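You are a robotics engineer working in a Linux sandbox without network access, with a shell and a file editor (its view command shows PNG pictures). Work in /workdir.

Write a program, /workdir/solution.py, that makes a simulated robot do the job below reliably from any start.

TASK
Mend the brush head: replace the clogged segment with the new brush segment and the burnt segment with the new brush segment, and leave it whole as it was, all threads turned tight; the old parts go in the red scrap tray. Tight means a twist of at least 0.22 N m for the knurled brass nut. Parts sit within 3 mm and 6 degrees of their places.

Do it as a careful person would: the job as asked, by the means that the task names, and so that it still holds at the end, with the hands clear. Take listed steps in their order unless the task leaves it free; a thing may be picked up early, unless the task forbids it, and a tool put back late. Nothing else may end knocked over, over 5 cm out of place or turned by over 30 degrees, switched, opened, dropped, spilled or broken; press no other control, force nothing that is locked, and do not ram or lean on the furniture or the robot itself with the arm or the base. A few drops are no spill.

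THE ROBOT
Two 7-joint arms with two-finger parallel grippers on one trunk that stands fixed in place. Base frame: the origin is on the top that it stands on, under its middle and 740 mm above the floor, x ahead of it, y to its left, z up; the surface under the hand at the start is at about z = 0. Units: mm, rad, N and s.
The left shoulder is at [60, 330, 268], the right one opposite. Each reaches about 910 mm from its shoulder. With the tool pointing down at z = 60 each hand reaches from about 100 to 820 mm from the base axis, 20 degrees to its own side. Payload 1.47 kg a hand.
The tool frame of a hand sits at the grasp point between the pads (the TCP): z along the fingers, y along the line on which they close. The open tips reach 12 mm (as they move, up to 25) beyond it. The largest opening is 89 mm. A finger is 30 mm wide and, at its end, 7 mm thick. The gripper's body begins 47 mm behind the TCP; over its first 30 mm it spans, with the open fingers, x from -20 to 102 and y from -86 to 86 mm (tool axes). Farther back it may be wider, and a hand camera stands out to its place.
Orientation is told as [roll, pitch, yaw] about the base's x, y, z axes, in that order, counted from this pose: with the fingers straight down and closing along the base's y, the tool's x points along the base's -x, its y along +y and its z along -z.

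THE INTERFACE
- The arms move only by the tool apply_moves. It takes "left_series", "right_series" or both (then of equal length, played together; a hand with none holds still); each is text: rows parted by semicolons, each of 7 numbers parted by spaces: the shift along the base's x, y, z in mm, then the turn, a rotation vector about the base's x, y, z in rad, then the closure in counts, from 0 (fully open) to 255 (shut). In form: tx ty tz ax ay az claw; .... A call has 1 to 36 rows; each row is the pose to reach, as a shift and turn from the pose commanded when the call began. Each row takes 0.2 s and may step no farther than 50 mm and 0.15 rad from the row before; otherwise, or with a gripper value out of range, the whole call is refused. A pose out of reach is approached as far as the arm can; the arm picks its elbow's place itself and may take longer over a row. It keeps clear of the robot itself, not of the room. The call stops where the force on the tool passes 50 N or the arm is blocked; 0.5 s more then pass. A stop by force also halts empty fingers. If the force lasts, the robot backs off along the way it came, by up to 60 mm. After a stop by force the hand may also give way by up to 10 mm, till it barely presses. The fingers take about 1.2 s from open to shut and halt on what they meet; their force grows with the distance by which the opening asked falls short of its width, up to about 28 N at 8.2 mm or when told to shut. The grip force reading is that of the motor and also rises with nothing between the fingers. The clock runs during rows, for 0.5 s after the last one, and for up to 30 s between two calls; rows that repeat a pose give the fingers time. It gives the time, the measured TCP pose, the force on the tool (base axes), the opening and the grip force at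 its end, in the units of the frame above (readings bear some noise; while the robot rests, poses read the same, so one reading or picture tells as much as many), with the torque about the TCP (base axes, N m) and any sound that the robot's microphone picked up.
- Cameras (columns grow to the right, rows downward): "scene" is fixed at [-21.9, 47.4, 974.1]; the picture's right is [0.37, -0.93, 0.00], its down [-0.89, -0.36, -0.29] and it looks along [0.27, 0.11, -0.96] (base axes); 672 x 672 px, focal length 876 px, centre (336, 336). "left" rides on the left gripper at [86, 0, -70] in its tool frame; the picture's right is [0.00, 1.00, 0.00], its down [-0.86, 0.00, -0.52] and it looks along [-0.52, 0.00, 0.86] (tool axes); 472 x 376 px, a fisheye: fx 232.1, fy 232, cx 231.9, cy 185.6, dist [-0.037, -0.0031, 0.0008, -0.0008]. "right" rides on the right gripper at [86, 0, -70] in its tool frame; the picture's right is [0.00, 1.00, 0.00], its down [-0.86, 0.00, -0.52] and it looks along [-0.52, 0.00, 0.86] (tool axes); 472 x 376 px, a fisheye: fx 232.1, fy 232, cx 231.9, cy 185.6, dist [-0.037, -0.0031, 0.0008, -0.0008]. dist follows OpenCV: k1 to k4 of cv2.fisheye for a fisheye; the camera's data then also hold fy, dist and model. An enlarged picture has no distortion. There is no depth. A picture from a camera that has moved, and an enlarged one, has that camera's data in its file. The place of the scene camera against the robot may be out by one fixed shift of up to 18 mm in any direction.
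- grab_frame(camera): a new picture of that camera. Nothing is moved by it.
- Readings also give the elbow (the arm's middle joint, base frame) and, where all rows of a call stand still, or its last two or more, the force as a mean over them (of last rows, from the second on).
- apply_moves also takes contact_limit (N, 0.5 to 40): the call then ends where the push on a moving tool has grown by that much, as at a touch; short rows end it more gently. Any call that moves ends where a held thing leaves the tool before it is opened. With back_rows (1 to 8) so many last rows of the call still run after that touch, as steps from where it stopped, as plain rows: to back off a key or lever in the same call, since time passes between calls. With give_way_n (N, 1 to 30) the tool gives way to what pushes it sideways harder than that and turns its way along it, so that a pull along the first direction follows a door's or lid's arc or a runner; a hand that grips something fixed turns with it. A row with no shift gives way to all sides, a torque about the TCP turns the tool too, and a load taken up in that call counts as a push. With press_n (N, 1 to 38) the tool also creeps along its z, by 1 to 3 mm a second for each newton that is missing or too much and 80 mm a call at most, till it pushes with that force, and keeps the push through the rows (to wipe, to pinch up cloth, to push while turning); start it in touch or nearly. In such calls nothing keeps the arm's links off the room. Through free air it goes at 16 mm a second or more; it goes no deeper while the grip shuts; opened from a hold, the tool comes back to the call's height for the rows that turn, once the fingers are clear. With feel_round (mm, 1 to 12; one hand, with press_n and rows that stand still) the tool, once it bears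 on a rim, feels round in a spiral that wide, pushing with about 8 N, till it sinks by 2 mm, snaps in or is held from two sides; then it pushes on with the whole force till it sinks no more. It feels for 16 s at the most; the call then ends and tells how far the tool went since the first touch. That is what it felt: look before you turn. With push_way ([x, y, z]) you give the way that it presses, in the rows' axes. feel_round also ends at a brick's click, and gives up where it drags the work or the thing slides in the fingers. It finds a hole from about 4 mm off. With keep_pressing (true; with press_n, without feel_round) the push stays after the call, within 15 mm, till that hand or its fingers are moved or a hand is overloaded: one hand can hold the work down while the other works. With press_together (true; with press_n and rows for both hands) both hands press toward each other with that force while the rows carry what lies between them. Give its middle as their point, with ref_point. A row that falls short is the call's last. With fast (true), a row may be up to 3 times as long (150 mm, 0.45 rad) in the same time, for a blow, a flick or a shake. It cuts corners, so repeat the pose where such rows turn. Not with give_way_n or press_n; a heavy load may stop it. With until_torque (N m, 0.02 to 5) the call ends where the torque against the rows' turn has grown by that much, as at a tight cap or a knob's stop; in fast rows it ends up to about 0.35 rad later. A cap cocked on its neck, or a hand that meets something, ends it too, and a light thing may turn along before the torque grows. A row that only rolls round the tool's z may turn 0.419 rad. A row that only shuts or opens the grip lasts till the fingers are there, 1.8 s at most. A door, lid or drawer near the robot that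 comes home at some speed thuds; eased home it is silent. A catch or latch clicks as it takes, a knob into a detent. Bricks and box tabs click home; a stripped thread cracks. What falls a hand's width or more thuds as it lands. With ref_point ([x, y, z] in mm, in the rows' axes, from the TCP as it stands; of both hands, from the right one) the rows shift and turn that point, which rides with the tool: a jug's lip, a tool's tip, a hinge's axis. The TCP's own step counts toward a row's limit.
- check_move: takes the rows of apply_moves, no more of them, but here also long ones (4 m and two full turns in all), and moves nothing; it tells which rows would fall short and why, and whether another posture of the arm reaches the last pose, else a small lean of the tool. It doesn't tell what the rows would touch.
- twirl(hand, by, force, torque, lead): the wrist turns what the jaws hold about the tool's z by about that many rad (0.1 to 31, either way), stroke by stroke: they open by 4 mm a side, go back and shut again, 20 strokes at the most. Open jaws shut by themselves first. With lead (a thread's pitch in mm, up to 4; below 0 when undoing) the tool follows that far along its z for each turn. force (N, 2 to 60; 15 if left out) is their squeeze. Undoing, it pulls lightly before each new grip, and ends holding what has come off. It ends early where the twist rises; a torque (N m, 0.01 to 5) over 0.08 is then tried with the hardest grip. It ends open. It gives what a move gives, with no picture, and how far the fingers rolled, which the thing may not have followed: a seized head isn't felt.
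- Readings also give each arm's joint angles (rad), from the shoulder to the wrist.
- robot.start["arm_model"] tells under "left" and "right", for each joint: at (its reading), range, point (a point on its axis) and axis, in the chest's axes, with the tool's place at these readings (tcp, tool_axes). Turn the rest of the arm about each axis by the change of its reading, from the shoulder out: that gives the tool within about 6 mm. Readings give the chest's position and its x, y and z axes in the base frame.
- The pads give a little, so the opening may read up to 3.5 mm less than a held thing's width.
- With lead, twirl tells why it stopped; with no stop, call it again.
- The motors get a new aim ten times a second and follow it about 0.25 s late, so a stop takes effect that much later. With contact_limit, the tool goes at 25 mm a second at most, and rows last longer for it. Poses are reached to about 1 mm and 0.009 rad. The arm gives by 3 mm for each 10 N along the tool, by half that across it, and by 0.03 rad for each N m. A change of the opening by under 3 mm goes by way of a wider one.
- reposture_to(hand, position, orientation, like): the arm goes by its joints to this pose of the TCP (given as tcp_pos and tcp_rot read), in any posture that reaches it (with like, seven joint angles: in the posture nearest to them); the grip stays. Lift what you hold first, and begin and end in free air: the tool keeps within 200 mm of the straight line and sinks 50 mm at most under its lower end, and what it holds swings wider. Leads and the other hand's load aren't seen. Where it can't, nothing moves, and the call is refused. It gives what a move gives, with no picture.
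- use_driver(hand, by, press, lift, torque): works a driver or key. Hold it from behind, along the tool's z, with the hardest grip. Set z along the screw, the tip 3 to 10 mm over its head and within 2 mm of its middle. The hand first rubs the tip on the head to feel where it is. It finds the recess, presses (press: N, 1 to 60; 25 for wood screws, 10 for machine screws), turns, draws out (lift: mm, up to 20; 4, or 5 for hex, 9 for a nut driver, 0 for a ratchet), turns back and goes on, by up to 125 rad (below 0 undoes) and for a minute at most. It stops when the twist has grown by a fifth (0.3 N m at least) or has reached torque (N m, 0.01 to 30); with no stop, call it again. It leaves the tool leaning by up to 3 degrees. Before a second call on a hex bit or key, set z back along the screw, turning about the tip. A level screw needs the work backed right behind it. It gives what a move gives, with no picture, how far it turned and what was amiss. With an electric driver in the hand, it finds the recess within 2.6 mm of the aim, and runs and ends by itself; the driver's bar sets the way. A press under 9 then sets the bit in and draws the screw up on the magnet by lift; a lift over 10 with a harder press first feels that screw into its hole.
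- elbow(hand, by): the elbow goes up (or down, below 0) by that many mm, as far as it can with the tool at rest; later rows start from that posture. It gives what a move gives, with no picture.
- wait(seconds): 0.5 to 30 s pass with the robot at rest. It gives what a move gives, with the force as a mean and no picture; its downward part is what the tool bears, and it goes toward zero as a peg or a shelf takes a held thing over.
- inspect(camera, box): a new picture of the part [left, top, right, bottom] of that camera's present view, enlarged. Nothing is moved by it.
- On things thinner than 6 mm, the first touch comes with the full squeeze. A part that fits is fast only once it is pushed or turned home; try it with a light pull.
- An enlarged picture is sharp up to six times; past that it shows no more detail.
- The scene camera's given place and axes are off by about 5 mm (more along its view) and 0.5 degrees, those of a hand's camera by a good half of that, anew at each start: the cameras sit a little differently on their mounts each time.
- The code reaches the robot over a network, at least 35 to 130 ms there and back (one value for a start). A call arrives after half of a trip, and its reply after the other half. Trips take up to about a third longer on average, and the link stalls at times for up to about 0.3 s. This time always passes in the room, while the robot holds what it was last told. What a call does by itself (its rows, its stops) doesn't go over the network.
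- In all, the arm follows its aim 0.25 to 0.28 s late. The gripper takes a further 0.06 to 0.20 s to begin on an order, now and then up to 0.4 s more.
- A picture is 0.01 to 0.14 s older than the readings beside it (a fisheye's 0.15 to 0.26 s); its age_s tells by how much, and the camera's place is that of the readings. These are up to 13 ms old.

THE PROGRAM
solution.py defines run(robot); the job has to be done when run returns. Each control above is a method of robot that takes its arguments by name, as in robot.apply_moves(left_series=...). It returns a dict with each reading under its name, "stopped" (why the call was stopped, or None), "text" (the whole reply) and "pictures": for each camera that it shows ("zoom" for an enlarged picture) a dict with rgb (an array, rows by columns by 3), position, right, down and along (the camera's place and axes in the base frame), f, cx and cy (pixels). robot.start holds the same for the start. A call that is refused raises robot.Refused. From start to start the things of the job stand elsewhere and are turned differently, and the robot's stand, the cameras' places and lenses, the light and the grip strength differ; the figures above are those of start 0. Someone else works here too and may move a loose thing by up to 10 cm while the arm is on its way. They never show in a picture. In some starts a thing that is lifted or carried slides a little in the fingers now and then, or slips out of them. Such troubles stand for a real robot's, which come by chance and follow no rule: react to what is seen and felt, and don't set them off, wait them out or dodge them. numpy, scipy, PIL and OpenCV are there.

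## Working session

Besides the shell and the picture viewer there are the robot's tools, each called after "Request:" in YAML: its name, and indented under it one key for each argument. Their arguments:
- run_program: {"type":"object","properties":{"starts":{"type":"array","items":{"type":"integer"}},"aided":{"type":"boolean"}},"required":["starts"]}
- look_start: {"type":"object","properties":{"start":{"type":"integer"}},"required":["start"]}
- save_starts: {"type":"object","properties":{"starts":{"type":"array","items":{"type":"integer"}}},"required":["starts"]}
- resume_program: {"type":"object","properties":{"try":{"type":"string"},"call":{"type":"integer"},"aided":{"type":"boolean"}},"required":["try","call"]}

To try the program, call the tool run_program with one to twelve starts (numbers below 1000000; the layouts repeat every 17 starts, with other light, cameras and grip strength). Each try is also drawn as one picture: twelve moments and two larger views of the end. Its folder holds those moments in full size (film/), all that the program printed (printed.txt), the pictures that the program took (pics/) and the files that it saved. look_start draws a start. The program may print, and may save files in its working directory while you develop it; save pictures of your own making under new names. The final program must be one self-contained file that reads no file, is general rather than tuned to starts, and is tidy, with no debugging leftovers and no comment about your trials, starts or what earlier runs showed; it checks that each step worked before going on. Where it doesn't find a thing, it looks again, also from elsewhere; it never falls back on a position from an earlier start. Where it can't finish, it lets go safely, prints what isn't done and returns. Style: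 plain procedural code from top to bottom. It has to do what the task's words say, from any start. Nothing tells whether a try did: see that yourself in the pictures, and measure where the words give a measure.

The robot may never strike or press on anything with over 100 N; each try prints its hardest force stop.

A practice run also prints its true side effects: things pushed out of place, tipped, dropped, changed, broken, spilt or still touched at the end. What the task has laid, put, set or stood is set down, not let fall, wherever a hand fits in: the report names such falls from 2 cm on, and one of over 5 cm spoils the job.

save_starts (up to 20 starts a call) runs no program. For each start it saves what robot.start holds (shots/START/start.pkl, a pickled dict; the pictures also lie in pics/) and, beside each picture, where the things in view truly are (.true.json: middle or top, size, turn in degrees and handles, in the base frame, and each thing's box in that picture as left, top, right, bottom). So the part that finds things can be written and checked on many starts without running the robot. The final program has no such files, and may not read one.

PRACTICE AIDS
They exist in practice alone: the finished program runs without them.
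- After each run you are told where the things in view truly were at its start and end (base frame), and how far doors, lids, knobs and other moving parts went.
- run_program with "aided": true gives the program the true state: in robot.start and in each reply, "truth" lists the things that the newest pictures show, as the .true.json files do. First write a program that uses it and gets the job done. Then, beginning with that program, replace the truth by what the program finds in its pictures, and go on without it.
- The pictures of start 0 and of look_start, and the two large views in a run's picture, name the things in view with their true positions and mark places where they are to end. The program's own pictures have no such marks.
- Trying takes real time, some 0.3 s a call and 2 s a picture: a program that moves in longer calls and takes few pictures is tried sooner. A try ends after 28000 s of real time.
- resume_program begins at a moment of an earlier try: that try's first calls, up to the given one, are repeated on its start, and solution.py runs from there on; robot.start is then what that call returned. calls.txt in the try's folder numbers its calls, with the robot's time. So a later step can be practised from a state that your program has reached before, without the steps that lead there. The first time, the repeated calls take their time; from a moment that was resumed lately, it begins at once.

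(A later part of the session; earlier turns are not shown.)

```bash
cd /workdir/dev; cat job.py
```

```text
# ---------------------------------------------------------------- picking up and setting down
SLANT, PLAY, SHIFTS = 0.95, 13, (0, -6, 6, -11, 11)


def plain_grip(part):
    """The hand's frame in the part's frame when it holds it from straight above."""
    return frame(at((0, 0), part["hold"]))


def held_plainly(part):
    """Whether the hand that works on the head holds the round part by its middle, from straight above."""
    return state["hand"] == state["main"] and part["grip"][2, 2] > 0.99 and np.hypot(*part["grip"][:2, 3]) < 5


def in_order(part):
    return upright(part) and part["place"] != "astray"


def grips(part):
    """Ways to hold a part, as (cost, grip); a segment is best held with the camera on its toe's side."""
    if part["place"] == "astray":
        return [(up / 8, frame(at((0, 0), 0.56 * part["top"] + 25 + up, yaw)))
                for yaw in YAWS[::2] for up in ((0,) if part["round"] else (0, 8, 16, 24))]
    if upright(part) and part["round"]:
        return [(2.5 * bool(shift) + 0.1 * abs(shift), frame(at(shift * unit(yaw), part["hold"], yaw)))
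                for yaw in YAWS[::3] for shift in SHIFTS]
    if upright(part):
        ways = product(np.arange(4) * np.pi / 2, (0, -0.12, -0.25, 0.15, 0.3), (0, -8, 8, -15, 15), (0, 7, 14))
        return [(2.0 * any((side, lean, shift)) + 4 * abs(lean) + 0.06 * abs(shift) + 0.007 * higher ** 2,
                 frame(at(shift * unit(side), part["hold"] - 12 + higher, side, lean)) @ frame(at((0, 0), 12)))
                for side, lean, shift, higher in ways]
    # A fallen part is taken from straight above, or aslant from its top's side to be set down a quarter turn nearer upright.
    top, middle = turn_of(part["pose"][3:])[:, 2], middle_of(part, part["pose"])
    if top[2] < -0.7:
        yaws, z, back = part["pose"][5] + YAWS[::3 if part["round"] else 12], middle[2] + 22, 13
    else:
        yaws, z, back = np.arctan2(top[1], top[0]) + YAWS[::24], max(29.0, middle[2] + 12), 16
    options = [(5.0 + 0.2 * abs(shift), at(middle[:2] + shift * unit(yaw), z, yaw)) for yaw in yaws for shift in SHIFTS]
    options += [(0.0, at(middle[:2] + back * unit(yaw), z, yaw, SLANT)) for yaw in yaws
                if not part["worn"] and (part["name"] == "washer" or top[:2] @ unit(yaw) > -0.5)]
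    return [(cost, np.linalg.inv(frame(part["pose"])) @ frame(pose)) for cost, pose in options]


def holding_at(part, pose, grip=None):
    """Where the hand is when the part in it is at the pose."""
    return pose_of(frame(pose) @ (part["grip"] if grip is None else grip))


def resting(part, xy, z, yaw):
    """The held part's pose when it is set down on a level surface."""
    return pose_of(frame(at(xy, z, yaw)) @ part["rest"])


def close_on(part, grip):
    """Shut the fingers; True if the part is between them. Notes which way up it will be set down."""
    jaws(0)
    part["scores"] = 0.0
    if abs(reading("opening") - part["width"]) > (4 if in_order(part) else 22):
        jaws(max(reading("opening"), part["width"]) + PLAY)
        return False
    rest = np.eye(4)
    if not upright(part):
        rest = frame(at((0, 0), 0, 0, SLANT - np.pi / 2 if aim()[4] > SLANT / 2 else 0.0)) @ np.linalg.inv(grip)
        corners = placed(corners_of(part), pose_of(rest))
        rest[:3, 3] -= [*corners[:, :2].mean(axis=0), corners[:, 2].min()]
    part.update(grip=grip, rest=rest, place="hand", pinch=float(reading("opening")), spoilt=[])
    state["held"] = part
    return True


def let_go(part, place, pose):
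    state["held"] = None
    part.update(place=place, pose=at(pose, pose[2]) if part["round"] else pose.copy(), known=True)
    part["fallen"] = not np.allclose(part["rest"], np.eye(4))
    jaws(part["pinch"] + PLAY)
    rise()


def look_closely(part, xy, reach):
    return go_to_view(xy, 170) and locate(part, close_up(np.r_[xy[:2], 25], 100 + reach / 4), xy, reach)


def search(part):
    """Look for a loose part round its last place: close by first, then from higher up and from other sides."""
    rise()
    jaws(FULL_OPENING)
    if look_closely(part, part["pose"], 120):
        return True
    for z, turn in ((260, np.pi), (380, np.pi / 2), (380, np.pi)):
        if go_to_view(part["pose"], z, turn):
            places = [middle_of(part, pose) for _, pose, _ in sightings(part, photo(), part["pose"], 1.3 * z)]
            if any(look_closely(part, xy, 50) for xy in places[:3]):
                return True
    angles = outward(part["pose"]) + np.arange(6) * np.pi / 3
    return any(look_closely(part, state["head"][:2] + 80 * unit(angle), 55) for angle in angles)


def go_to_grip(part):
    """Go over the part and open the jaws as far as there is room; returns the grip, or None if there is none."""
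    least = part["width"] + (7 if in_order(part) or part["round"] else 30 if part["place"] == "astray" else 18)
    options = []
    for cost, grip in grips(part):
        cost += sum(1.5 * (abs(grip[:3, 1] @ bad[:3, 1]) > 0.9) + 1.5 * np.allclose(grip, bad) for bad in part["spoilt"])
        options.append((cost, holding_at(part, part["pose"], grip), grip))
    pose, grip = go_to_best(options, least, part)
    if pose is not None:
        jaws(least + np.clip(2 * clearance(pose, least, obstacles(part)), 0, 6 if in_order(part) else 12))
    return grip


def take(part, grip):
    """Go straight down round the part and shut the fingers; True if it is between them."""
    goal = holding_at(part, part["pose"], grip)
    touched = feel(goal[2] + 0.5, 5.0, 8)
    if measured()[2] > goal[2] + (3 if touched else 6):
        return False
    settle(goal, 0.6)
    return close_on(part, grip)


def pick_from_bench(part, hand):
    """Take a loose part, with this hand if it can, else with the other; it is seen anew just before the grip."""
    hands = [hand, OTHER[hand], hand]
    for _ in range(10):
        use(hands[0])
        part["known"] = part["known"] or search(part)
        grip = go_to_grip(part) if part["known"] else None
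        if grip is None:
            hands.pop(0)
            if hands:
                continue
            break
        move_z(90)
        planned = holding_at(part, part["pose"], grip)
        part["known"] = locate(part, close_up(middle_of(part, part["pose"]), 85), part["pose"], 70)
        goal = holding_at(part, part["pose"], grip)
        if part["known"] and gap(goal, planned) < 10 and np.abs(wrap(goal[3:] - planned[3:])).max() < 0.3:
            move(at_height(goal, 90))
            if take(part, grip):
                if under_rim(part) > -2:
                    slide(aim()[:2] + (under_rim(part) + 5) * unit(outward(part["pose"])))
                return
            part["spoilt"].append(grip)
            part["known"] = False
    raise HemmedIn(f"the {part['name']} could not be found and picked up")


def pinches(part, direction, opening):
    """Ways to slide the fingers in round a part from about that direction, as (cost, where to start, how far to go).

    To get under the platter they lean as far as leaves their tips below the part's top, or lie nearly level."""
    middle, top = middle_of(part, part["pose"]), placed(corners_of(part), part["pose"])[:, 2].max()
    others = [thing for thing in obstacles(part) if gap(thing[0], state["head"]) > 80]
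    styles = [(1.5, 25.3, 0.0, 1.15, turn) for turn in (0, -0.25, 0.25, -0.5, 0.5, -0.75, 0.75)]
    if gap(middle, state["head"]) + top > 87:
        lean = min((top - 4.5) / 30, 0.4) * (gap(middle, state["head"]) < 100)
        styles += [(0.0, 26 + 8.5 * lean, np.pi, -lean, turn) for turn in (0, -0.15, 0.15)]
    options = []
    for (cost, z, side, pitch, turn), back in product(styles, range(22, 70, 8)):
        way = direction + turn
        start, end = (at(middle[:2] + along * unit(way), z, way + side, pitch) for along in (back, 6))
        if all(clearance(pose, opening, others) > 2 for pose in np.linspace(start, end, 5)):
            options.append((cost + 2 * abs(turn) - back / 50, start, end))
    return options


def pull_clear(part):
    """Draw a part out from under the platter or away from a wall; False if neither hand can get there."""
    middle = middle_of(part, part["pose"])
    free = room(ring(45, 0) + [*middle[:2], 0], obstacles(part))
    direction = outward(middle) if under_rim(part) > -22 else free.argmax() * 2 * np.pi / len(free)
    across = placed(corners_of(part), part["pose"])[:, :2] @ unit(direction + np.pi / 2)
    opening = min(np.ptp(across) + 16, FULL_OPENING)
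    for hand in (state["main"], OTHER[state["main"]]):
        use(hand)
        start, end = go_to_best(pinches(part, direction, opening), opening, part)
        if start is not None:
            jaws(opening)
            move_z(90)
            if not feel(start[2], 5.0, 8):
                settle(start, 0.6)
                slide(end)
                jaws(0)
                slide(start)
                jaws(opening)
            rise()
            part.update(known=False, fallen=True, scores=0.0)
            return True
    return False


def pick_from_head(part):
    for _ in range(3):
        grip = go_to_grip(part)
        if grip is None:
            raise OutOfReach(f"the hand cannot get at the {part['name']}")
        move_z(BRISTLE_TOP + 30)
        if take(part, grip):
            return
        part["spoilt"].append(grip)
    raise Dropped(f"the {part['name']} could not be gripped in its seat")


def comes_free():
    """Pull lightly at what is in the jaws."""
    z = aim()[2]
    if feel(z + 5, 6.0) or measured()[2] < z + 2.7:
        move_z(z)
        return False
    return True


def pick_astray(part):
    """Take a part that lies anyhow on the head; the fingers go down round its middle as far as they get."""
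    spoilt, disc = part["spoilt"], state["clamp"][-1]
    on_disc = disc["place"] == "head" and gap(part["pose"], disc["pose"]) < 58 and part["pose"][2] < 76
    grip = None if is_small(part) and (on_disc or len(spoilt) > 1) else go_to_grip(part)
    if grip is None:
        raise HemmedIn(f"the hand cannot get at the {part['name']}")
    if feel(middle_of(part, part["pose"])[2] + 13, 4.0, 36):
        play([aim() + [0, 0, 1.5, 0, 0, 0]])
    if not close_on(part, np.linalg.inv(frame(part["pose"])) @ frame(measured())) or not comes_free():
        part["spoilt"] = [*spoilt, grip]
        raise Dropped(f"the {part['name']} did not come off the head")


def lower(part, pose, place):
    """Set the held part down gently at the pose; False if it meets something on the way."""
    goal = holding_at(part, pose)
    move_z(goal[2] + 68)
    feel(goal[2] - 25, 4.0, 41)
    if measured()[2] > goal[2] + 16:
        rise()
        return False
    let_go(part, place, pose)
    return True


def lay_aside(part, next_hand):
    """Set the held part on a free spot, turned so that next_hand can take it with the plain grip."""
    spots, things = free_spots(part, (state["hand"], next_hand)), obstacles(part)
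    _, next_grip = min(grips({**part, "pose": pose_of(part["rest"])}), key=lambda option: option[0])
    any_side = part["round"] and abs(part["rest"][2, 2]) > 0.9
    for _ in range(3):
        options = []
        for cost, xy in spots:
            for yaw in YAWS[::4]:
                pose = resting(part, xy, 0, yaw)
                again = holding_at(part, pose, next_grip)
                awkward = max(0, abs(wrist(again, next_hand)) - 1.8) + max(0, 6 - clearance(again, 50, things))
                options.append((cost + 3 * awkward * (not any_side), holding_at(part, pose), pose))
        _, pose = go_to_best(options, part["width"] + PLAY, part)
        if pose is None:
            break
        if lower(part, pose, "bench"):
            return True
        spots = [(cost, xy) for cost, xy in spots if gap(xy, pose) > 90]
    raise Trouble(f"no free spot was found for the {part['name']}")


def follow_tray():
    """Look at the tray again and note where it and what lies in it are now; True if it has stayed put."""
    before = state["tray"]
    pose = find_tray(photo(), before, 220)
    for turn in (0.0, np.pi):
        if pose is None and go_to_view(before, 380, turn):
            pose = find_tray(photo(), before, 300)
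    if pose is None:
        raise Trouble("the scrap tray was not found again")
    pose[5] = before[5] + wrap(2 * (pose[5] - before[5])) / 2
    state["tray"] = pose
    for part in state["parts"]:
        if part["place"] == "tray":
            part["pose"] = pose_of(frame(pose) @ np.linalg.inv(frame(before)) @ frame(part["pose"]))
    return gap(pose, before) < 12 and abs(pose[5] - before[5]) < 0.15


def over_red(picture, pose):
    """Whether the picture shows the tray rather than the mat round this place."""
    pixels = project(picture, placed(ring(32, TRAY_FLOOR), at(pose, 0)))[None]
    red, mat = (sample(picture["maps"][colour], pixels).mean() for colour in ("red", "mat"))
    return red > 0.25 and mat < 0.1


def scrap(part):
    """Set the held part in the tray; if this hand cannot reach there, lay it aside for the other."""
    for _ in range(4):
        options = []
        for x, y, yaw in [(x, y, k * np.pi / 2) for x in (-36, 36) for y in (-12, 0, 12) for k in range(4)]:
            local = frame(resting(part, (x, y) + 6 * unit(yaw), TRAY_FLOOR, yaw))
            pose = pose_of(frame(state["tray"]) @ local)
            crowded = sum(max(0, 58 - gap(pose, other["pose"])) for other in state["parts"] if other["place"] == "tray")
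            options.append((abs(y) / 20 + crowded, holding_at(part, pose), local))
        _, local = go_to_best(options, part["width"] + PLAY, part)
        if local is None:
            return lay_aside(part, OTHER[state["hand"]])
        if follow_tray() and aim()[2] < 300:
            pose = pose_of(frame(state["tray"]) @ local)
            move(at_height(holding_at(part, pose), TRAVEL_HEIGHT))
            if lower(part, pose, "tray"):
                picture = photo()
                if not locate(part, picture, pose, 40) or not over_red(picture, part["pose"]):
                    part.update(place="bench", known=False)
                return True
    raise Trouble(f"the {part['name']} could not be set in the tray")


# ---------------------------------------------------------------- work on the head
def seat_segment(part):
    """Set the held segment in its pocket; False if it had to be laid aside for a new grip."""
    pocket = part["seat"]
    if state["hand"] == state["main"] and np.allclose(part["grip"][:2], np.eye(4)[:2]):
        # It first stands with its toe on the platter: that tells how high it sits in the fingers, a picture the rest.
        rest = at(pocket[:2] - 8 * unit(pocket[5]), PLATTER_TOP, pocket[5])
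        go_over_head(holding_at(part, rest))
        for _ in range(3):
            move(holding_at(part, rest) + [0, 0, 18, 0, 0, 0])
            feel(holding_at(part, rest)[2] - 5, 3.0)
            touch = measured()
            picture = close_up(rest[:3] - [*20 * unit(pocket[5]), 0], 40)
            foot, _, agree = fit_edges([picture], [(FOOT, "darkness", "dark")], rest, [0, 1], (8, 4, 2, 1))
< truncated lines 322-398 >
...op = roll(angle, step, until_torque=limit)
    nut["pose"][2] += (wrist(aim()) - before) * THREAD_PITCH / (2 * np.pi)
    return stop


def undo_nut(nut):
    go_over_head(with_wrist(state["head"], nut["pose"][2] + nut["hold"], -WRIST_RANGE))
    jaws(nut["width"] + PLAY)
    move_z(BRISTLE_TOP + 30)
    if feel(nut["pose"][2] + nut["hold"], 6.0):
        raise Trouble("the fingers met something on their way down to the nut")
    for _ in range(14):
        regrip_nut(nut, -WRIST_RANGE)
        turn_nut(nut, 2 * WRIST_RANGE, 0.38, 0.45)
        if nut["pose"][2] > STUD_TOP - 2 and comes_free():
            nut.update(place="hand", grip=plain_grip(nut))
            return
        nut["pose"][2] = min(nut["pose"][2], STUD_TOP + 1)
    raise Trouble("the nut does not come off")


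def start_nut(nut):
    """Turn the held nut onto the thread's first turn; False if it had to be laid aside for a new grip."""
    if held_plainly(nut):
        for again in range(3):
            goal = centre_over_stud(nut, STUD_TOP, WRIST_RANGE)
            feel(goal[2] - 10, 4.0)
            if again or measured()[2] > goal[2] + 3:
                feel_round()
                feel(aim()[2] - 7, 4.0)
            move_z(aim()[2] - 1)
            nut["pose"] = at(state["head"], STUD_TOP)
            turn_nut(nut, -2 * WRIST_RANGE, 0.25, 0.2)
            if not comes_free():
                state["held"], nut["place"] = None, "head"
                return True
    lay_aside(nut, state["main"])
    return False


def twist():
    """Turn on in small steps; the twist that the nut then takes, from the higher half of the readings."""
    readings = []
    for _ in range(8):
        play([aim() - [0, 0, 0, 0, 0, 0.06]])
        readings.append(reading("wrist_torque")[2])
    return np.mean(sorted(readings)[4:])


def tighten_nut(nut):
    """Run the nut down until it bears, then turn on until the fingers slide round it; returns the twist."""
    twists = []
    for _ in range(20):
        regrip_nut(nut, WRIST_RANGE if not twists else 1.0)
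        if twists:
            roll(-1.3, 0.07, until_torque=0.6)
        elif not turn_nut(nut, -2 * WRIST_RANGE, 0.3, 0.15):
            nut["pose"][2] = max(nut["pose"][2], nut["home"])
            continue
        twists = [*twists, twist()]
        if twists[-1] < 0.4 * TIGHT_TWIST:
            twists = []
        elif len(twists) > 2 and max(twists[1:]) > TIGHT_TWIST:
            let_go(nut, "head", nut["seat"])
            return max(twists)
    raise Trouble("the nut does not turn tight")


def look_at_head(angle, z=175):
    use(state["main"])
    go_over_head(with_wrist(state["head"], z, angle))
    jaws(FULL_OPENING)
    return close_up(np.r_[state["head"][:2], 60], 125)


def measure_pockets():
    """With the disc off, the pockets' rims show exactly how the head is turned."""
    model = [(placed(POCKET, at(POCKET_RADIUS * unit(a), 0, a)), "darkness", "dark") for a in np.arange(6) * np.pi / 3]
    for angle in (0.0, 1.5, -1.5):
        pose, _, agree = fit_edges([look_at_head(angle)], model, state["head"], [0, 1, 5], (4, 2, 1.5, 1))
        if agree > 0.2 and gap(pose, state["head"]) < 2:
            state["head"][5] = pose[5]
            for part in state["parts"]:
                if not part["round"] and part["seat"] is not None:
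                    part["seat"] = pocket_pose(round((part["seat"][5] - pose[5]) * 3 / np.pi))
                    part["pose"] = part["seat"].copy() if part["place"] == "head" else part["pose"]
            return
    raise Trouble("the pockets' rims could not be made out")


def check_segments():
    yaws, orange = state["head"][5] + np.arange(6) * np.pi / 3, np.zeros(6)
    for angle in (0.0, 1.5, -1.5):
        orange = np.maximum(orange, bristle_tops(look_at_head(angle), "orange", yaws))
        if orange.min() > 0.4:
            return
    raise Trouble("not every pocket holds a good segment")


def sits(part):
    """Whether a picture shows the round part on the stud, at its height."""
    for angle in (wrist(aim()), 0.8, -0.8):
        seen, _, agree = fit_edges([look_at_head(angle)], [part["outline"]], part["seat"], [2], (4, 2, 1))
        if agree > 0.3 and abs(seen[2] - part["home"]) < 2.5:
            return True
    return False


# ---------------------------------------------------------------- the job
def look_on_head(part):
    """If a part that has got away lies on the head, note where."""
    middle = find_on_head(part, [look_at_head(angle, 185) for angle in (2.1, 0.0, -2.1)])
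    if middle is not None:
        pose = at(middle, middle[2] - 0.56 * part["top"])
        if part["seat"] is not None and gap(pose, part["seat"]) < 7 and pose[2] < part["home"] + 13:
            part.update(place="head", pose=at_height(part["seat"], STUD_TOP - 1 if is_nut(part) else part["home"]))
        else:
            part.update(place="astray", pose=pose)


def go_after(part):
    """Let the fingers go from a part that has got away; it counts as lying on the bench unless seen on the head."""
    state["held"] = None
    part.update(place="bench", known=False, fallen=True, pose=at(measured(), 0), scores=0.0)
    pause(1.0)
    jaws(max(reading("opening"), part["width"] + PLAY))
    # A worn segment looks much like a shadow on the platter, so for it the bench is searched first.
    part["known"] = part["worn"] and search(part)
    if not part["known"] and gap(part["pose"], state["head"]) < 190:
        look_on_head(part)


def clear_way(part):
    """Lay aside the clamp or the neighbour that hides a part or keeps the fingers from it; False if there is none."""
    disc, place = state["clamp"][-1], "head" if part["place"] == "astray" else "bench"
    near = [other for other in state["parts"] if other is not part and other["place"] == place
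            and gap(other["pose"], part["pose"]) < other["radius"] + part["radius"] + 25]
    part["spoilt"] = []
    loose = place == "bench" and part["known"] and part is not disc
    if loose and (under_rim(part) > -22 or not near) and pull_clear(part):
        return True
    if is_small(part) and disc["place"] == "head" and not part["known"]:
        take_off_clamp()
        part["pose"] = disc["pose"].copy()
    elif near and (part["known"] or place == "head" and is_small(part)):
        deliver(min(near, key=lambda other: gap(other["pose"], part["pose"])), put_by)
    else:
        return False
    if not part["known"]:
        part["place"] = "bench"
        look_on_head(part)
    return True


def recover(part, trouble):
    """Make good what went wrong with the part, so that it can be picked up anew."""
    if isinstance(trouble, Dropped):
        print(f"Looking again, as {trouble}.")
        go_after(part)
    elif isinstance(trouble, HemmedIn):
        print(f"Making room, as {trouble}.")
        if not clear_way(part):
            raise Trouble(str(trouble))
    else:
        print(f"Taking up a new posture, as {trouble}.")
        if part["place"] == "hand":
            put_by(part)
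        state["held"] = None
        jaws(max(reading("opening"), part["width"] + PLAY))
        take_turn(state["hand"])


def deliver(part, put, hand=None):
    """Pick the part up wherever it is and call put(part), until that tells of success."""
    trouble = None
    for _ in range(16):
        try:
            if trouble:
                recover(part, trouble)
                trouble = None
            if part["place"] in ("head", "astray"):
                use(state["main"])
            if part["place"] == "astray":
                pick_astray(part)
                put_by(part)
                part.update(known=False, fallen=True)
            if part["place"] == "head":
                (undo_nut if is_nut(part) else pick_from_head)(part)
            elif part["place"] == "bench":
                pick_from_bench(part, hand or state["main"])
            if put(part):
                return
        except (Dropped, HemmedIn, OutOfReach, state["robot"].Refused) as error:
            trouble = error
            if isinstance(error, HemmedIn) and part["round"]:
                put = put_by
    raise Trouble(f"the {part['name']} did not get to its place")


def put_by(part):
    return lay_aside(part, state["main"])


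def take_off_clamp():
    for part in state["clamp"]:
        if part["place"] == "head":
            deliver(part, put_by)
    measure_pockets()


def put_together():
    """Segments, disc, washer and nut go on in that order; what has to come off again meanwhile goes on anew."""
    order = [part for part in state["parts"] if not part["round"] and part["seat"] is not None] + state["clamp"][::-1]
    for _ in range(16):
        part = next(part for part in order if part["place"] != "head")
        if part is state["clamp"][-1]:
            check_segments()
        deliver(part, start_nut if is_nut(part) else put_on_stud if part["round"] else seat_segment)
        if all(part["place"] == "head" for part in order):
            return
    raise Trouble("disc, washer and nut did not all get back on the stud")


def throw_out(part, hand=None):
    """Get a worn segment off the head and, if that can be done now, into the tray."""
    try:
        deliver(part, scrap, hand)
    except Trouble as trouble:
        if part["place"] != "bench":
            raise
        print(f"Going on, although {trouble}.")


def find_bench():
    """Find the head roughly, and choose the hand that has all of it in easy reach."""
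    place = find_head([prepared(picture, None if name == "scene" else name)
                       for name, picture in state["robot"].start["pictures"].items()])
    for joint in (2.4, 1.2, -1.2):
        if place is None:
            for hand in SHOULDER:
                state["hand"] = hand
                climb(400)
                swing(bearing(measured()), 240, 540, MIRROR[hand] * joint)
            place = find_head([photo(camera) for camera in ("scene", "left", "right")])
    if place is None:
        raise Trouble("the brush head was not found")
    state["head"] = at(place, 0)
    state["main"] = min(SHOULDER, key=lambda hand: abs(span(place, hand) - 420) + 500 * (span(place, hand) < 275))


def survey():
    """Measure the head, and with it how the camera sits on the hand; find the tray, the spares and free room.

    Returns what the pockets hold, and the spare segments."""
    take_turn(state["main"])
    wide = [photo()]
    move(with_wrist(aim(), 420, np.pi / 2))
    wide.append(photo())
    place = find_head(wide)
    if place is None:
        raise Trouble("the brush head is not seen from above")
    state["head"] = at(place, 0)
    model = [(PLATTER, "brightness", "grey"), (DISC + [0, 0, 54], "blueness", "blue"), (NUT + [0, 0, 80], "redness", "brass")]
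    state["head"], _, _ = fit_edges(wide, model[:1], state["head"], [0, 1], (16, 8, 4))
    state["tray"] = None
    close = [look_at_head(angle, 165) for angle in (2.1, 0.0, -2.1)]
    state["head"], state["mount"][state["main"]], agree = fit_edges(close, model, state["head"], [0, 1], (10, 6, 3, 1.5, 1), np.zeros(6))
    if agree < 0.3:
        raise Trouble("the head's outline could not be made out")
    names = name_segments(wide)
    spares, sample_spare = [], {**KINDS["good segment"], "name": "good segment", "fallen": False}
    for side in (0.0, 0.45, -0.45, None):
        for picture in wide:
            if state["tray"] is None:
                state["tray"] = find_tray(picture, state["head"], 480)
            for _, pose, _ in sightings(sample_spare, picture, state["head"], 480):
                if all(gap(pose, spare["pose"]) > 30 for spare in spares):
                    spares.append(new_part("good segment", pose, "bench"))
        if state["tray"] is not None and len(spares) >= 2:
            map_bench(wide)
            return names, spares
        if side is not None:
            climb(420)
            for angle in (-np.pi / 2, np.pi / 2):
                move(with_wrist(SHOULDER[state["hand"]] + 330 * unit(bearing(state["head"]) + side), 500, angle))
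                wide.append(photo())
    raise Trouble("the scrap tray was not found" if state["tray"] is None else "two spare segments were not found")


def mend(to_do):
    find_bench()
    names, spares = survey()
    segments = [new_part(name, pocket_pose(index), "head") for index, name in enumerate(names)]
    state["clamp"] = [new_part(name, at(state["head"], KINDS[name]["home"]), "head")
                      for name in ("brass nut", "washer", "clamp disc")]
    take_off_clamp()
    to_do.pop(0)

    worn = [segments[names.index(name)] for name in ("clogged segment", "burnt segment")]
    for part in worn:
        throw_out(part)
        spare = min((other for other in spares if other["place"] == "bench"), key=lambda other: gap(other["pose"], part["seat"]))
        spare["seat"], part["seat"] = part["seat"], None
        deliver(spare, seat_segment)
        to_do.pop(0)

    put_together()
    print(f"The nut is tight, with a twist of {tighten_nut(state['clamp'][0]):.2f} N m.")
    if not sits(state["clamp"][0]):
        raise Trouble("the nut does not sit at its height")
    to_do.pop(0)

    for part in worn * 2:
        if part["place"] != "tray":
            throw_out(part, min(SHOULDER, key=lambda hand: abs(span(state["tray"], hand) - 430)))
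    if any(part["place"] != "tray" for part in worn):
        raise Trouble("an old segment is not in the tray")
    to_do.pop(0)


def attempt(step, *arguments):
    try:
        step(*arguments)
    except (Trouble, state["robot"].Refused) as trouble:
        print(f"While standing back: {trouble}.")


def stand_back():
    """Set down whatever is still in the hand, and lift the hand clear."""
    part = state["held"]
    if part and part["place"] == "hand":
        attempt(lay_aside, part, state["hand"])
        if state["held"]:
            attempt(feel, part["hold"] - 5)
    state["held"] = None
    attempt(jaws, np.clip(reading("opening") + 12, 50, FULL_OPENING))
    attempt(climb, 300)


def run(robot):
    state.update(robot=robot, reply=robot.start, held=None, parts=[], aim={}, way_out=[],
                 map_centre=np.zeros(2), margin=np.full((1, 1), MAP_HALF),
                 gains={camera: white_balance(picture["rgb"]) for camera, picture in robot.start["pictures"].items()},
                 claw={hand: 0 for hand in SHOULDER}, mount={hand: np.zeros(6) for hand in SHOULDER})
    for hand in SHOULDER:
        state["hand"] = hand
        set_aim(measured())
    to_do = ["take off nut, washer and clamp disc", "replace the clogged segment", "replace the burnt segment",
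             "put disc, washer and nut back and turn the nut tight", "put the old segments in the scrap tray"]
    try:
        mend(to_do)
    except (Trouble, robot.Refused) as trouble:
        print(f"Stopped: {trouble}. Not done: {'; '.join(to_do)}.")
    finally:
        stand_back()
```

```bash
cd /workdir/dev; sed -n 318,402p job.py; cat drops.py debug.py
```

```text
            feel(holding_at(part, rest)[2] - 5, 3.0)
            touch = measured()
            picture = close_up(rest[:3] - [*20 * unit(pocket[5]), 0], 40)
            foot, _, agree = fit_edges([picture], [(FOOT, "darkness", "dark")], rest, [0, 1], (8, 4, 2, 1))
            if agree < 0.15 or touch[2] > holding_at(part, rest)[2] + 14:
                break
            goal = at(touch[:2] + pocket[:2] - foot[:2], touch[2] + 3, pocket[5])
            move_z(goal[2])
            move(goal)
            settle(goal, 0.4)
            feel(touch[2] - 10, 8.0)
            if measured()[2] > touch[2] - 4.5:
                feel_round()
                feel(touch[2] - 10, 8.0)
            if measured()[2] < touch[2] - 4.5:
                let_go(part, "head", pocket)
                return True
            move_z(touch[2] + 18)
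    lay_aside(part, state["main"])
    return False


def centre_over_stud(part, z, angle):
    """Hold the round part over the stud, by where a picture shows it in the fingers; returns the hand's pose for z."""
    pose = at(state["head"], z, with_wrist(state["head"], 0, angle)[5] - pose_of(part["grip"])[5])
    go_over_head(holding_at(part, pose))
    height = BRISTLE_TOP + 12 + part["hold"]
    move_z(height)
    if part["name"] != "washer":
        guess = pose_of(frame(measured()) @ np.linalg.inv(part["grip"]))
        picture = close_up(guess, part["radius"] + 22)
        seen, _, agree = fit_edges([picture], [part["outline"]], guess, [0, 1, 2], (7, 4, 2, 1))
        if agree > 0.3:
            part["grip"] = np.linalg.inv(frame(seen)) @ frame(measured())
    goal = holding_at(part, pose)
    move(at_height(goal, height))
    settle(at_height(goal, height), 0.4)
    return goal


def put_on_stud(part):
    """Slide the disc or the washer down the stud; False if it had to be laid aside for a new grip."""
    if held_plainly(part):
        goal = centre_over_stud(part, part["home"], 0.0)
        for _ in range(4):
            feel(goal[2] - 4, 5.0)
            if gap(measured(), goal) > 5:
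                break
            if measured()[2] < goal[2] + (9 if part["name"] == "washer" else 3.5):
                let_go(part, "head", part["seat"])
                if not sits(part):
                    raise Dropped(f"the {part['name']} does not lie in its place")
                return True
            feel_round()
    lay_aside(part, state["main"])
    return False


def roll(angle, step, **options):
    """Turn the hand about the stud, rising or sinking with the thread; positive undoes."""
    start, count = aim(), int(abs(angle) / step) + 1
    change = np.array([0, 0, THREAD_PITCH / (2 * np.pi), 0, 0, 1]) * angle
    return play([start + change * (k + 1) / count for k in range(count)], **options)


def regrip_nut(nut, angle):
    """Open, wind the wrist to the angle and grip the nut on the stud again."""
    state["held"] = None
    jaws(nut["width"] + PLAY)
    goal = with_wrist(state["head"], nut["pose"][2] + nut["hold"], angle)
    play(path(aim(), goal, np.arange(1, 15) / 14))
    settle(goal, 1.0)
    if not close_on(nut, plain_grip(nut)):
        raise Trouble("the nut is not between the fingers")
    nut["place"] = "head"


def turn_nut(nut, angle, step, limit):
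    """One stroke; returns why it stopped early, or None."""
    before = wrist(aim())
    stop = roll(angle, step, until_torque=limit)
    nut["pose"][2] += (wrist(aim()) - before) * THREAD_PITCH / (2 * np.pi)
    return stop


# ---- dev only: lets go of parts at random moments of their way, to exercise the recovery
import os, re
_m = re.search(r'start(\d+)', os.getcwd()); _S = int(_m[1]) if _m else 0
_rng = np.random.default_rng(_S); _C = {'at': None, 'n': {}}
_ODDS = {} if _S < 5000 else {'washer': (1, 0.5, 1, 0.5)} if _S < 6000 else {'washer': (0,), 'brass nut': (0.35, 0.35), 'clamp disc': (0.25, 0.25), 'good segment': (0.25, 0.25), 'clogged segment': (0.25,), 'burnt segment': (0.25,)}
_close_on, _play = close_on, play
def close_on(part, grip):
    r = _close_on(part, grip); _C['at'] = None; _C['fresh'] = r
    return r
def play(poses, **options):
    part = state['held']
    if part and part['place'] == 'hand' and 'press_n' not in options and 'until_torque' not in options:
        if _C.get('fresh'):
            _C['fresh'] = False; k = _C['n'][part['name']] = _C['n'].get(part['name'], -1) + 1; odds = _ODDS.get(part['name'], ())
            if k < len(odds) and _rng.random() < odds[k]: _C['at'] = int(_rng.uniform(4, 16) if _rng.random() < 0.4 else _rng.uniform(14, 48))
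        if _C['at'] is not None:
            if _C['at'] >= len(poses): _C['at'] -= len(poses)
            else:
                k, _C['at'] = _C['at'], None
                if _play(poses[:k + 1], **options): return 'stopped'
                log('FORCED DROP', part, aim(), 'r', gap(aim(), state['head'])); state['held'] = None; jaws(part['pinch'] + 5)
                raise Dropped('dev drop')
    return _play(poses, **options)


# ================================================================ DEBUG (development only)
import pickle, traceback, time as _time
_log = open('log.txt', 'w'); _D = {'depth': 0, 'n': 0, 'truth': None}
def R1(x, n=1): return np.round(np.array(x, float), n).tolist()
def fmt(v):
    if isinstance(v, dict): return v.get('name') or ('pic' if 'rgb' in v else 'dict')
    if isinstance(v, np.ndarray) and v.size == 6: return '[%.1f %.1f %.1f | %.2f %.2f %.2f]' % tuple(v)
    if isinstance(v, np.ndarray) and v.size < 6: return str(R1(v))
    if isinstance(v, np.ndarray): return 'arr'
    if isinstance(v, (float, np.floating)): return '%.2f' % v
    if isinstance(v, (list, tuple)): return '(' + ', '.join(fmt(x) for x in v) + ')' if len(v) < 7 else 'list%d' % len(v)
    if callable(v): return getattr(v, '__name__', 'fn')
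    return str(v)
def log(*a):
    _log.write('%5.0f %s%s\n' % (state['reply']['time'], ' ' * _D['depth'], ' '.join(fmt(x) for x in a))); _log.flush()
def _wrap(name, enter=True, extra=None):
    f = globals()[name]
    def g(*a, **k):
        if enter: log('>', name, *a); _D['depth'] += 1
        try: r = f(*a, **k)
        except Exception as e:
            if enter: _D['depth'] -= 1
            log('!', name, type(e).__name__, str(e)[:200]); raise
        if enter: _D['depth'] -= 1
        if not enter: log(name, *(extra(a, r) if extra else [*a, '->', r]))
        elif r is not None or extra: log('<', name, r, *(extra(a, r) if extra else []))
        return r
    g.__name__ = name; globals()[name] = g
def _truth(name, near):
    key = {'brass nut': 'nut', 'washer': 'washer', 'clamp disc': 'disc', 'tray': 'tray'}.get(name, 'segment')
    T = [t for t in (_D['truth'] or []) if key in t['name'] and 'centre' in t]
    if not T: return ''
    t = min(T, key=lambda t: gap(t['centre'], near)); c = np.array(t['centre'][:2]); yaw = np.radians(t.get('yaw', 0))
    if key == 'segment': c = c + 6 * unit(yaw)
    return 'TRUE-err %s z%.1f dyaw %.1f' % (R1(near[:2] - c), t['centre'][2], np.degrees(wrap(near[5] - yaw)))
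for _n in ('take_turn', 'survey', 'search', 'pick_from_bench', 'pick_from_head', 'lay_aside', 'scrap', 'seat_segment', 'put_on_stud', 'undo_nut',
           'start_nut', 'tighten_nut', 'lower', 'measure_pockets', 'check_segments', 'sits', 'look_on_head', 'clear_way', 'follow_tray', 'stand_back', 'centre_over_stud', 'go_after', 'pick_astray'): _wrap(_n)
_wrap('feel', False, lambda a, r: [*a, '->', r, 'z', measured()[2], 'F', reading('ft_force'), 'op', float(reading('opening'))])
_wrap('feel_round', False, lambda a, r: [measured()])
_wrap('close_on', False, lambda a, r: [a[0], r, 'op', float(reading('opening')), measured(), 'wrist', wrist(measured())])
_wrap('let_go', False, lambda a, r: [*a])
_wrap('locate', False, lambda a, r: [a[0], r, a[0]['pose'], _truth(a[0]['name'], a[0]['pose'])])
_wrap('sightings', False, lambda a, r: ['match', [(s[0], s[1]) for s in r]])
_wrap('find_tray', False, lambda a, r: [r, _truth('tray', r) if r is not None else ''])
_wrap('fit_edges', False, lambda a, r: [a[1][0][1], a[2], '->', r[0], 'agree', r[2], '' if r[1] is None else R1(r[1], 3)])
_wrap('go_to_best', False, lambda a, r: [len(a[0]), '->', r[0], '' if r[0] is None else 'wrist %.1f span %.0f' % (wrist(r[0]), span(r[0]))])
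_wrap('turn_nut', False, lambda a, r: [a[1], '->', str(r)[:80], 'z', a[0]['pose'][2], 'tq', float(reading('wrist_torque')[2]), 'F', reading('ft_force'), 'wrist', wrist(aim())])
_wrap('twist', False, lambda a, r: [r, 'wrist', wrist(aim()), _nut_yaw()])
def _nut_yaw():
    if 'truth' not in state['robot'].start: return ''
    r = state['robot'].r.inspect(camera=state['hand'], box=[212, 210, 252, 250])
    return [t['yaw'] for t in r['truth'] if 'nut' in t['name']]
_wrap('name_segments', False, lambda a, r: [r, state['head']])
_wrap('find_on_head', False, lambda a, r: [a[0], r, _truth(a[0]['name'], np.r_[r, 0, 0, 0]) if r is not None else [(t['name'], t['centre']) for t in _D['truth'] or [] if a[0]['name'].split()[-1] in t['name']]])
_wrap('find_head', False, lambda a, r: [r])
class _Proxy:
    def __init__(s, r): s.r = r; s.start = r.start; s.Refused = r.Refused
    def __getattr__(s, name):
        def call(**k):
            try: r = getattr(s.r, name)(**k)
            except s.r.Refused as e:
                log('REFUSED', name, str(e)[:300]); raise
            if name in ('grab_frame', 'inspect'):
                _D['n'] += 1; _D['truth'] = r.get('truth'); h = k['camera'] if k['camera'] != 'scene' else state['hand']
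                tag = next((f.name for f in traceback.extract_stack()[::-1] if f.name not in ('call', 'photo', 'close_up', 'g', '<listcomp>', 'look_at_head')), '')
                log('pic', _D['n'], tag); q = state['reply']
                pickle.dump(dict(pic=list(r['pictures'].values())[0], hand=h, pose=np.r_[q[h + '_tcp_pos'], q[h + '_tcp_rot']], op=q[h + '_opening'], truth=r.get('truth'),
                                 mount=state['mount'], head=state.get('head'), tray=state.get('tray'), parts=state['parts'], state={k: v for k, v in state.items() if k not in ('robot', 'reply')}), open('s%03d_%s.pkl' % (_D['n'], tag), 'wb'))
            elif name == 'check_move':
                if 'fall short' in r['text']: log('check_move:', __import__('re').sub(r'(, \d+)+(, \d+)', r'..\2', r['text'])[:130].replace('\n', '|'))
            else:
                t = r['text']; head = t[:t.find('time:')] if 'time:' in t else t[:200]
                if r['stopped'] and not ('changed by as much' in r['stopped'] or 'torque grew' in r['stopped']) or 'feel_round' in k or 'sound' in t.lower() or 'out of reach' in t or 'heard' in t:
                    log('REPLY', name, {a: b for a, b in k.items() if 'series' not in a}.__repr__(), 'stopped=', r['stopped'], '|', ' / '.join(l for l in t.split('\n') if not l.startswith(('left', 'right', 'chest', 'time', 'stopped in')))[:420])
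            return r
        return call
def restore(path, **more):
    import glob
    d = pickle.load(open(glob.glob('/workdir/runs/' + path + '*')[0], 'rb')); aims = state['aim']
    if 'state' in d: state.update(d['state'])
    else: state.update(head=d['head'], tray=d['tray'], mount=d['mount'], parts=d['parts'], hand=d['hand'], main=d['hand'], map_centre=d['head'][:2], margin=np.full((281, 281), 200.0))
    state['aim'] = aims; state.update(more)
    rb = state['robot']; rb.start = {**rb.start, 'pictures': {h: rb.r.grab_frame(camera=h)['pictures'][h] for h in SHOULDER}}
    state['gains'] = {'scene': np.ones(3), **{h: white_balance(p['rgb']) for h, p in rb.start['pictures'].items()}}
    for q in state['parts']: q.update(KINDS[q['name']]); q['scores'] = 0.0
    state['claw'] = {h: int(round(255 * (1 - state['reply'][h + '_opening'] / 89))) for h in SHOULDER}
    if state['held']: state['claw'][state['hand']] = 255
    return {p['name'] + str(sum(q['name'] == p['name'] for q in state['parts'][:i]) or ''): p for i, p in enumerate(state['parts'])}
_run = run
def run(robot):
    try: _run(_Proxy(robot))
    except Exception:
        _log.write(traceback.format_exc()); _log.flush(); raise
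    print('sim time %.0f' % state['reply']['time'])
_wrap('pull_clear')
_wrap('slide', False, lambda a, r: [*a, '->', measured(), 'r', gap(measured(), state['head']), 'F', reading('ft_force'), 'op', float(reading('opening'))])
```

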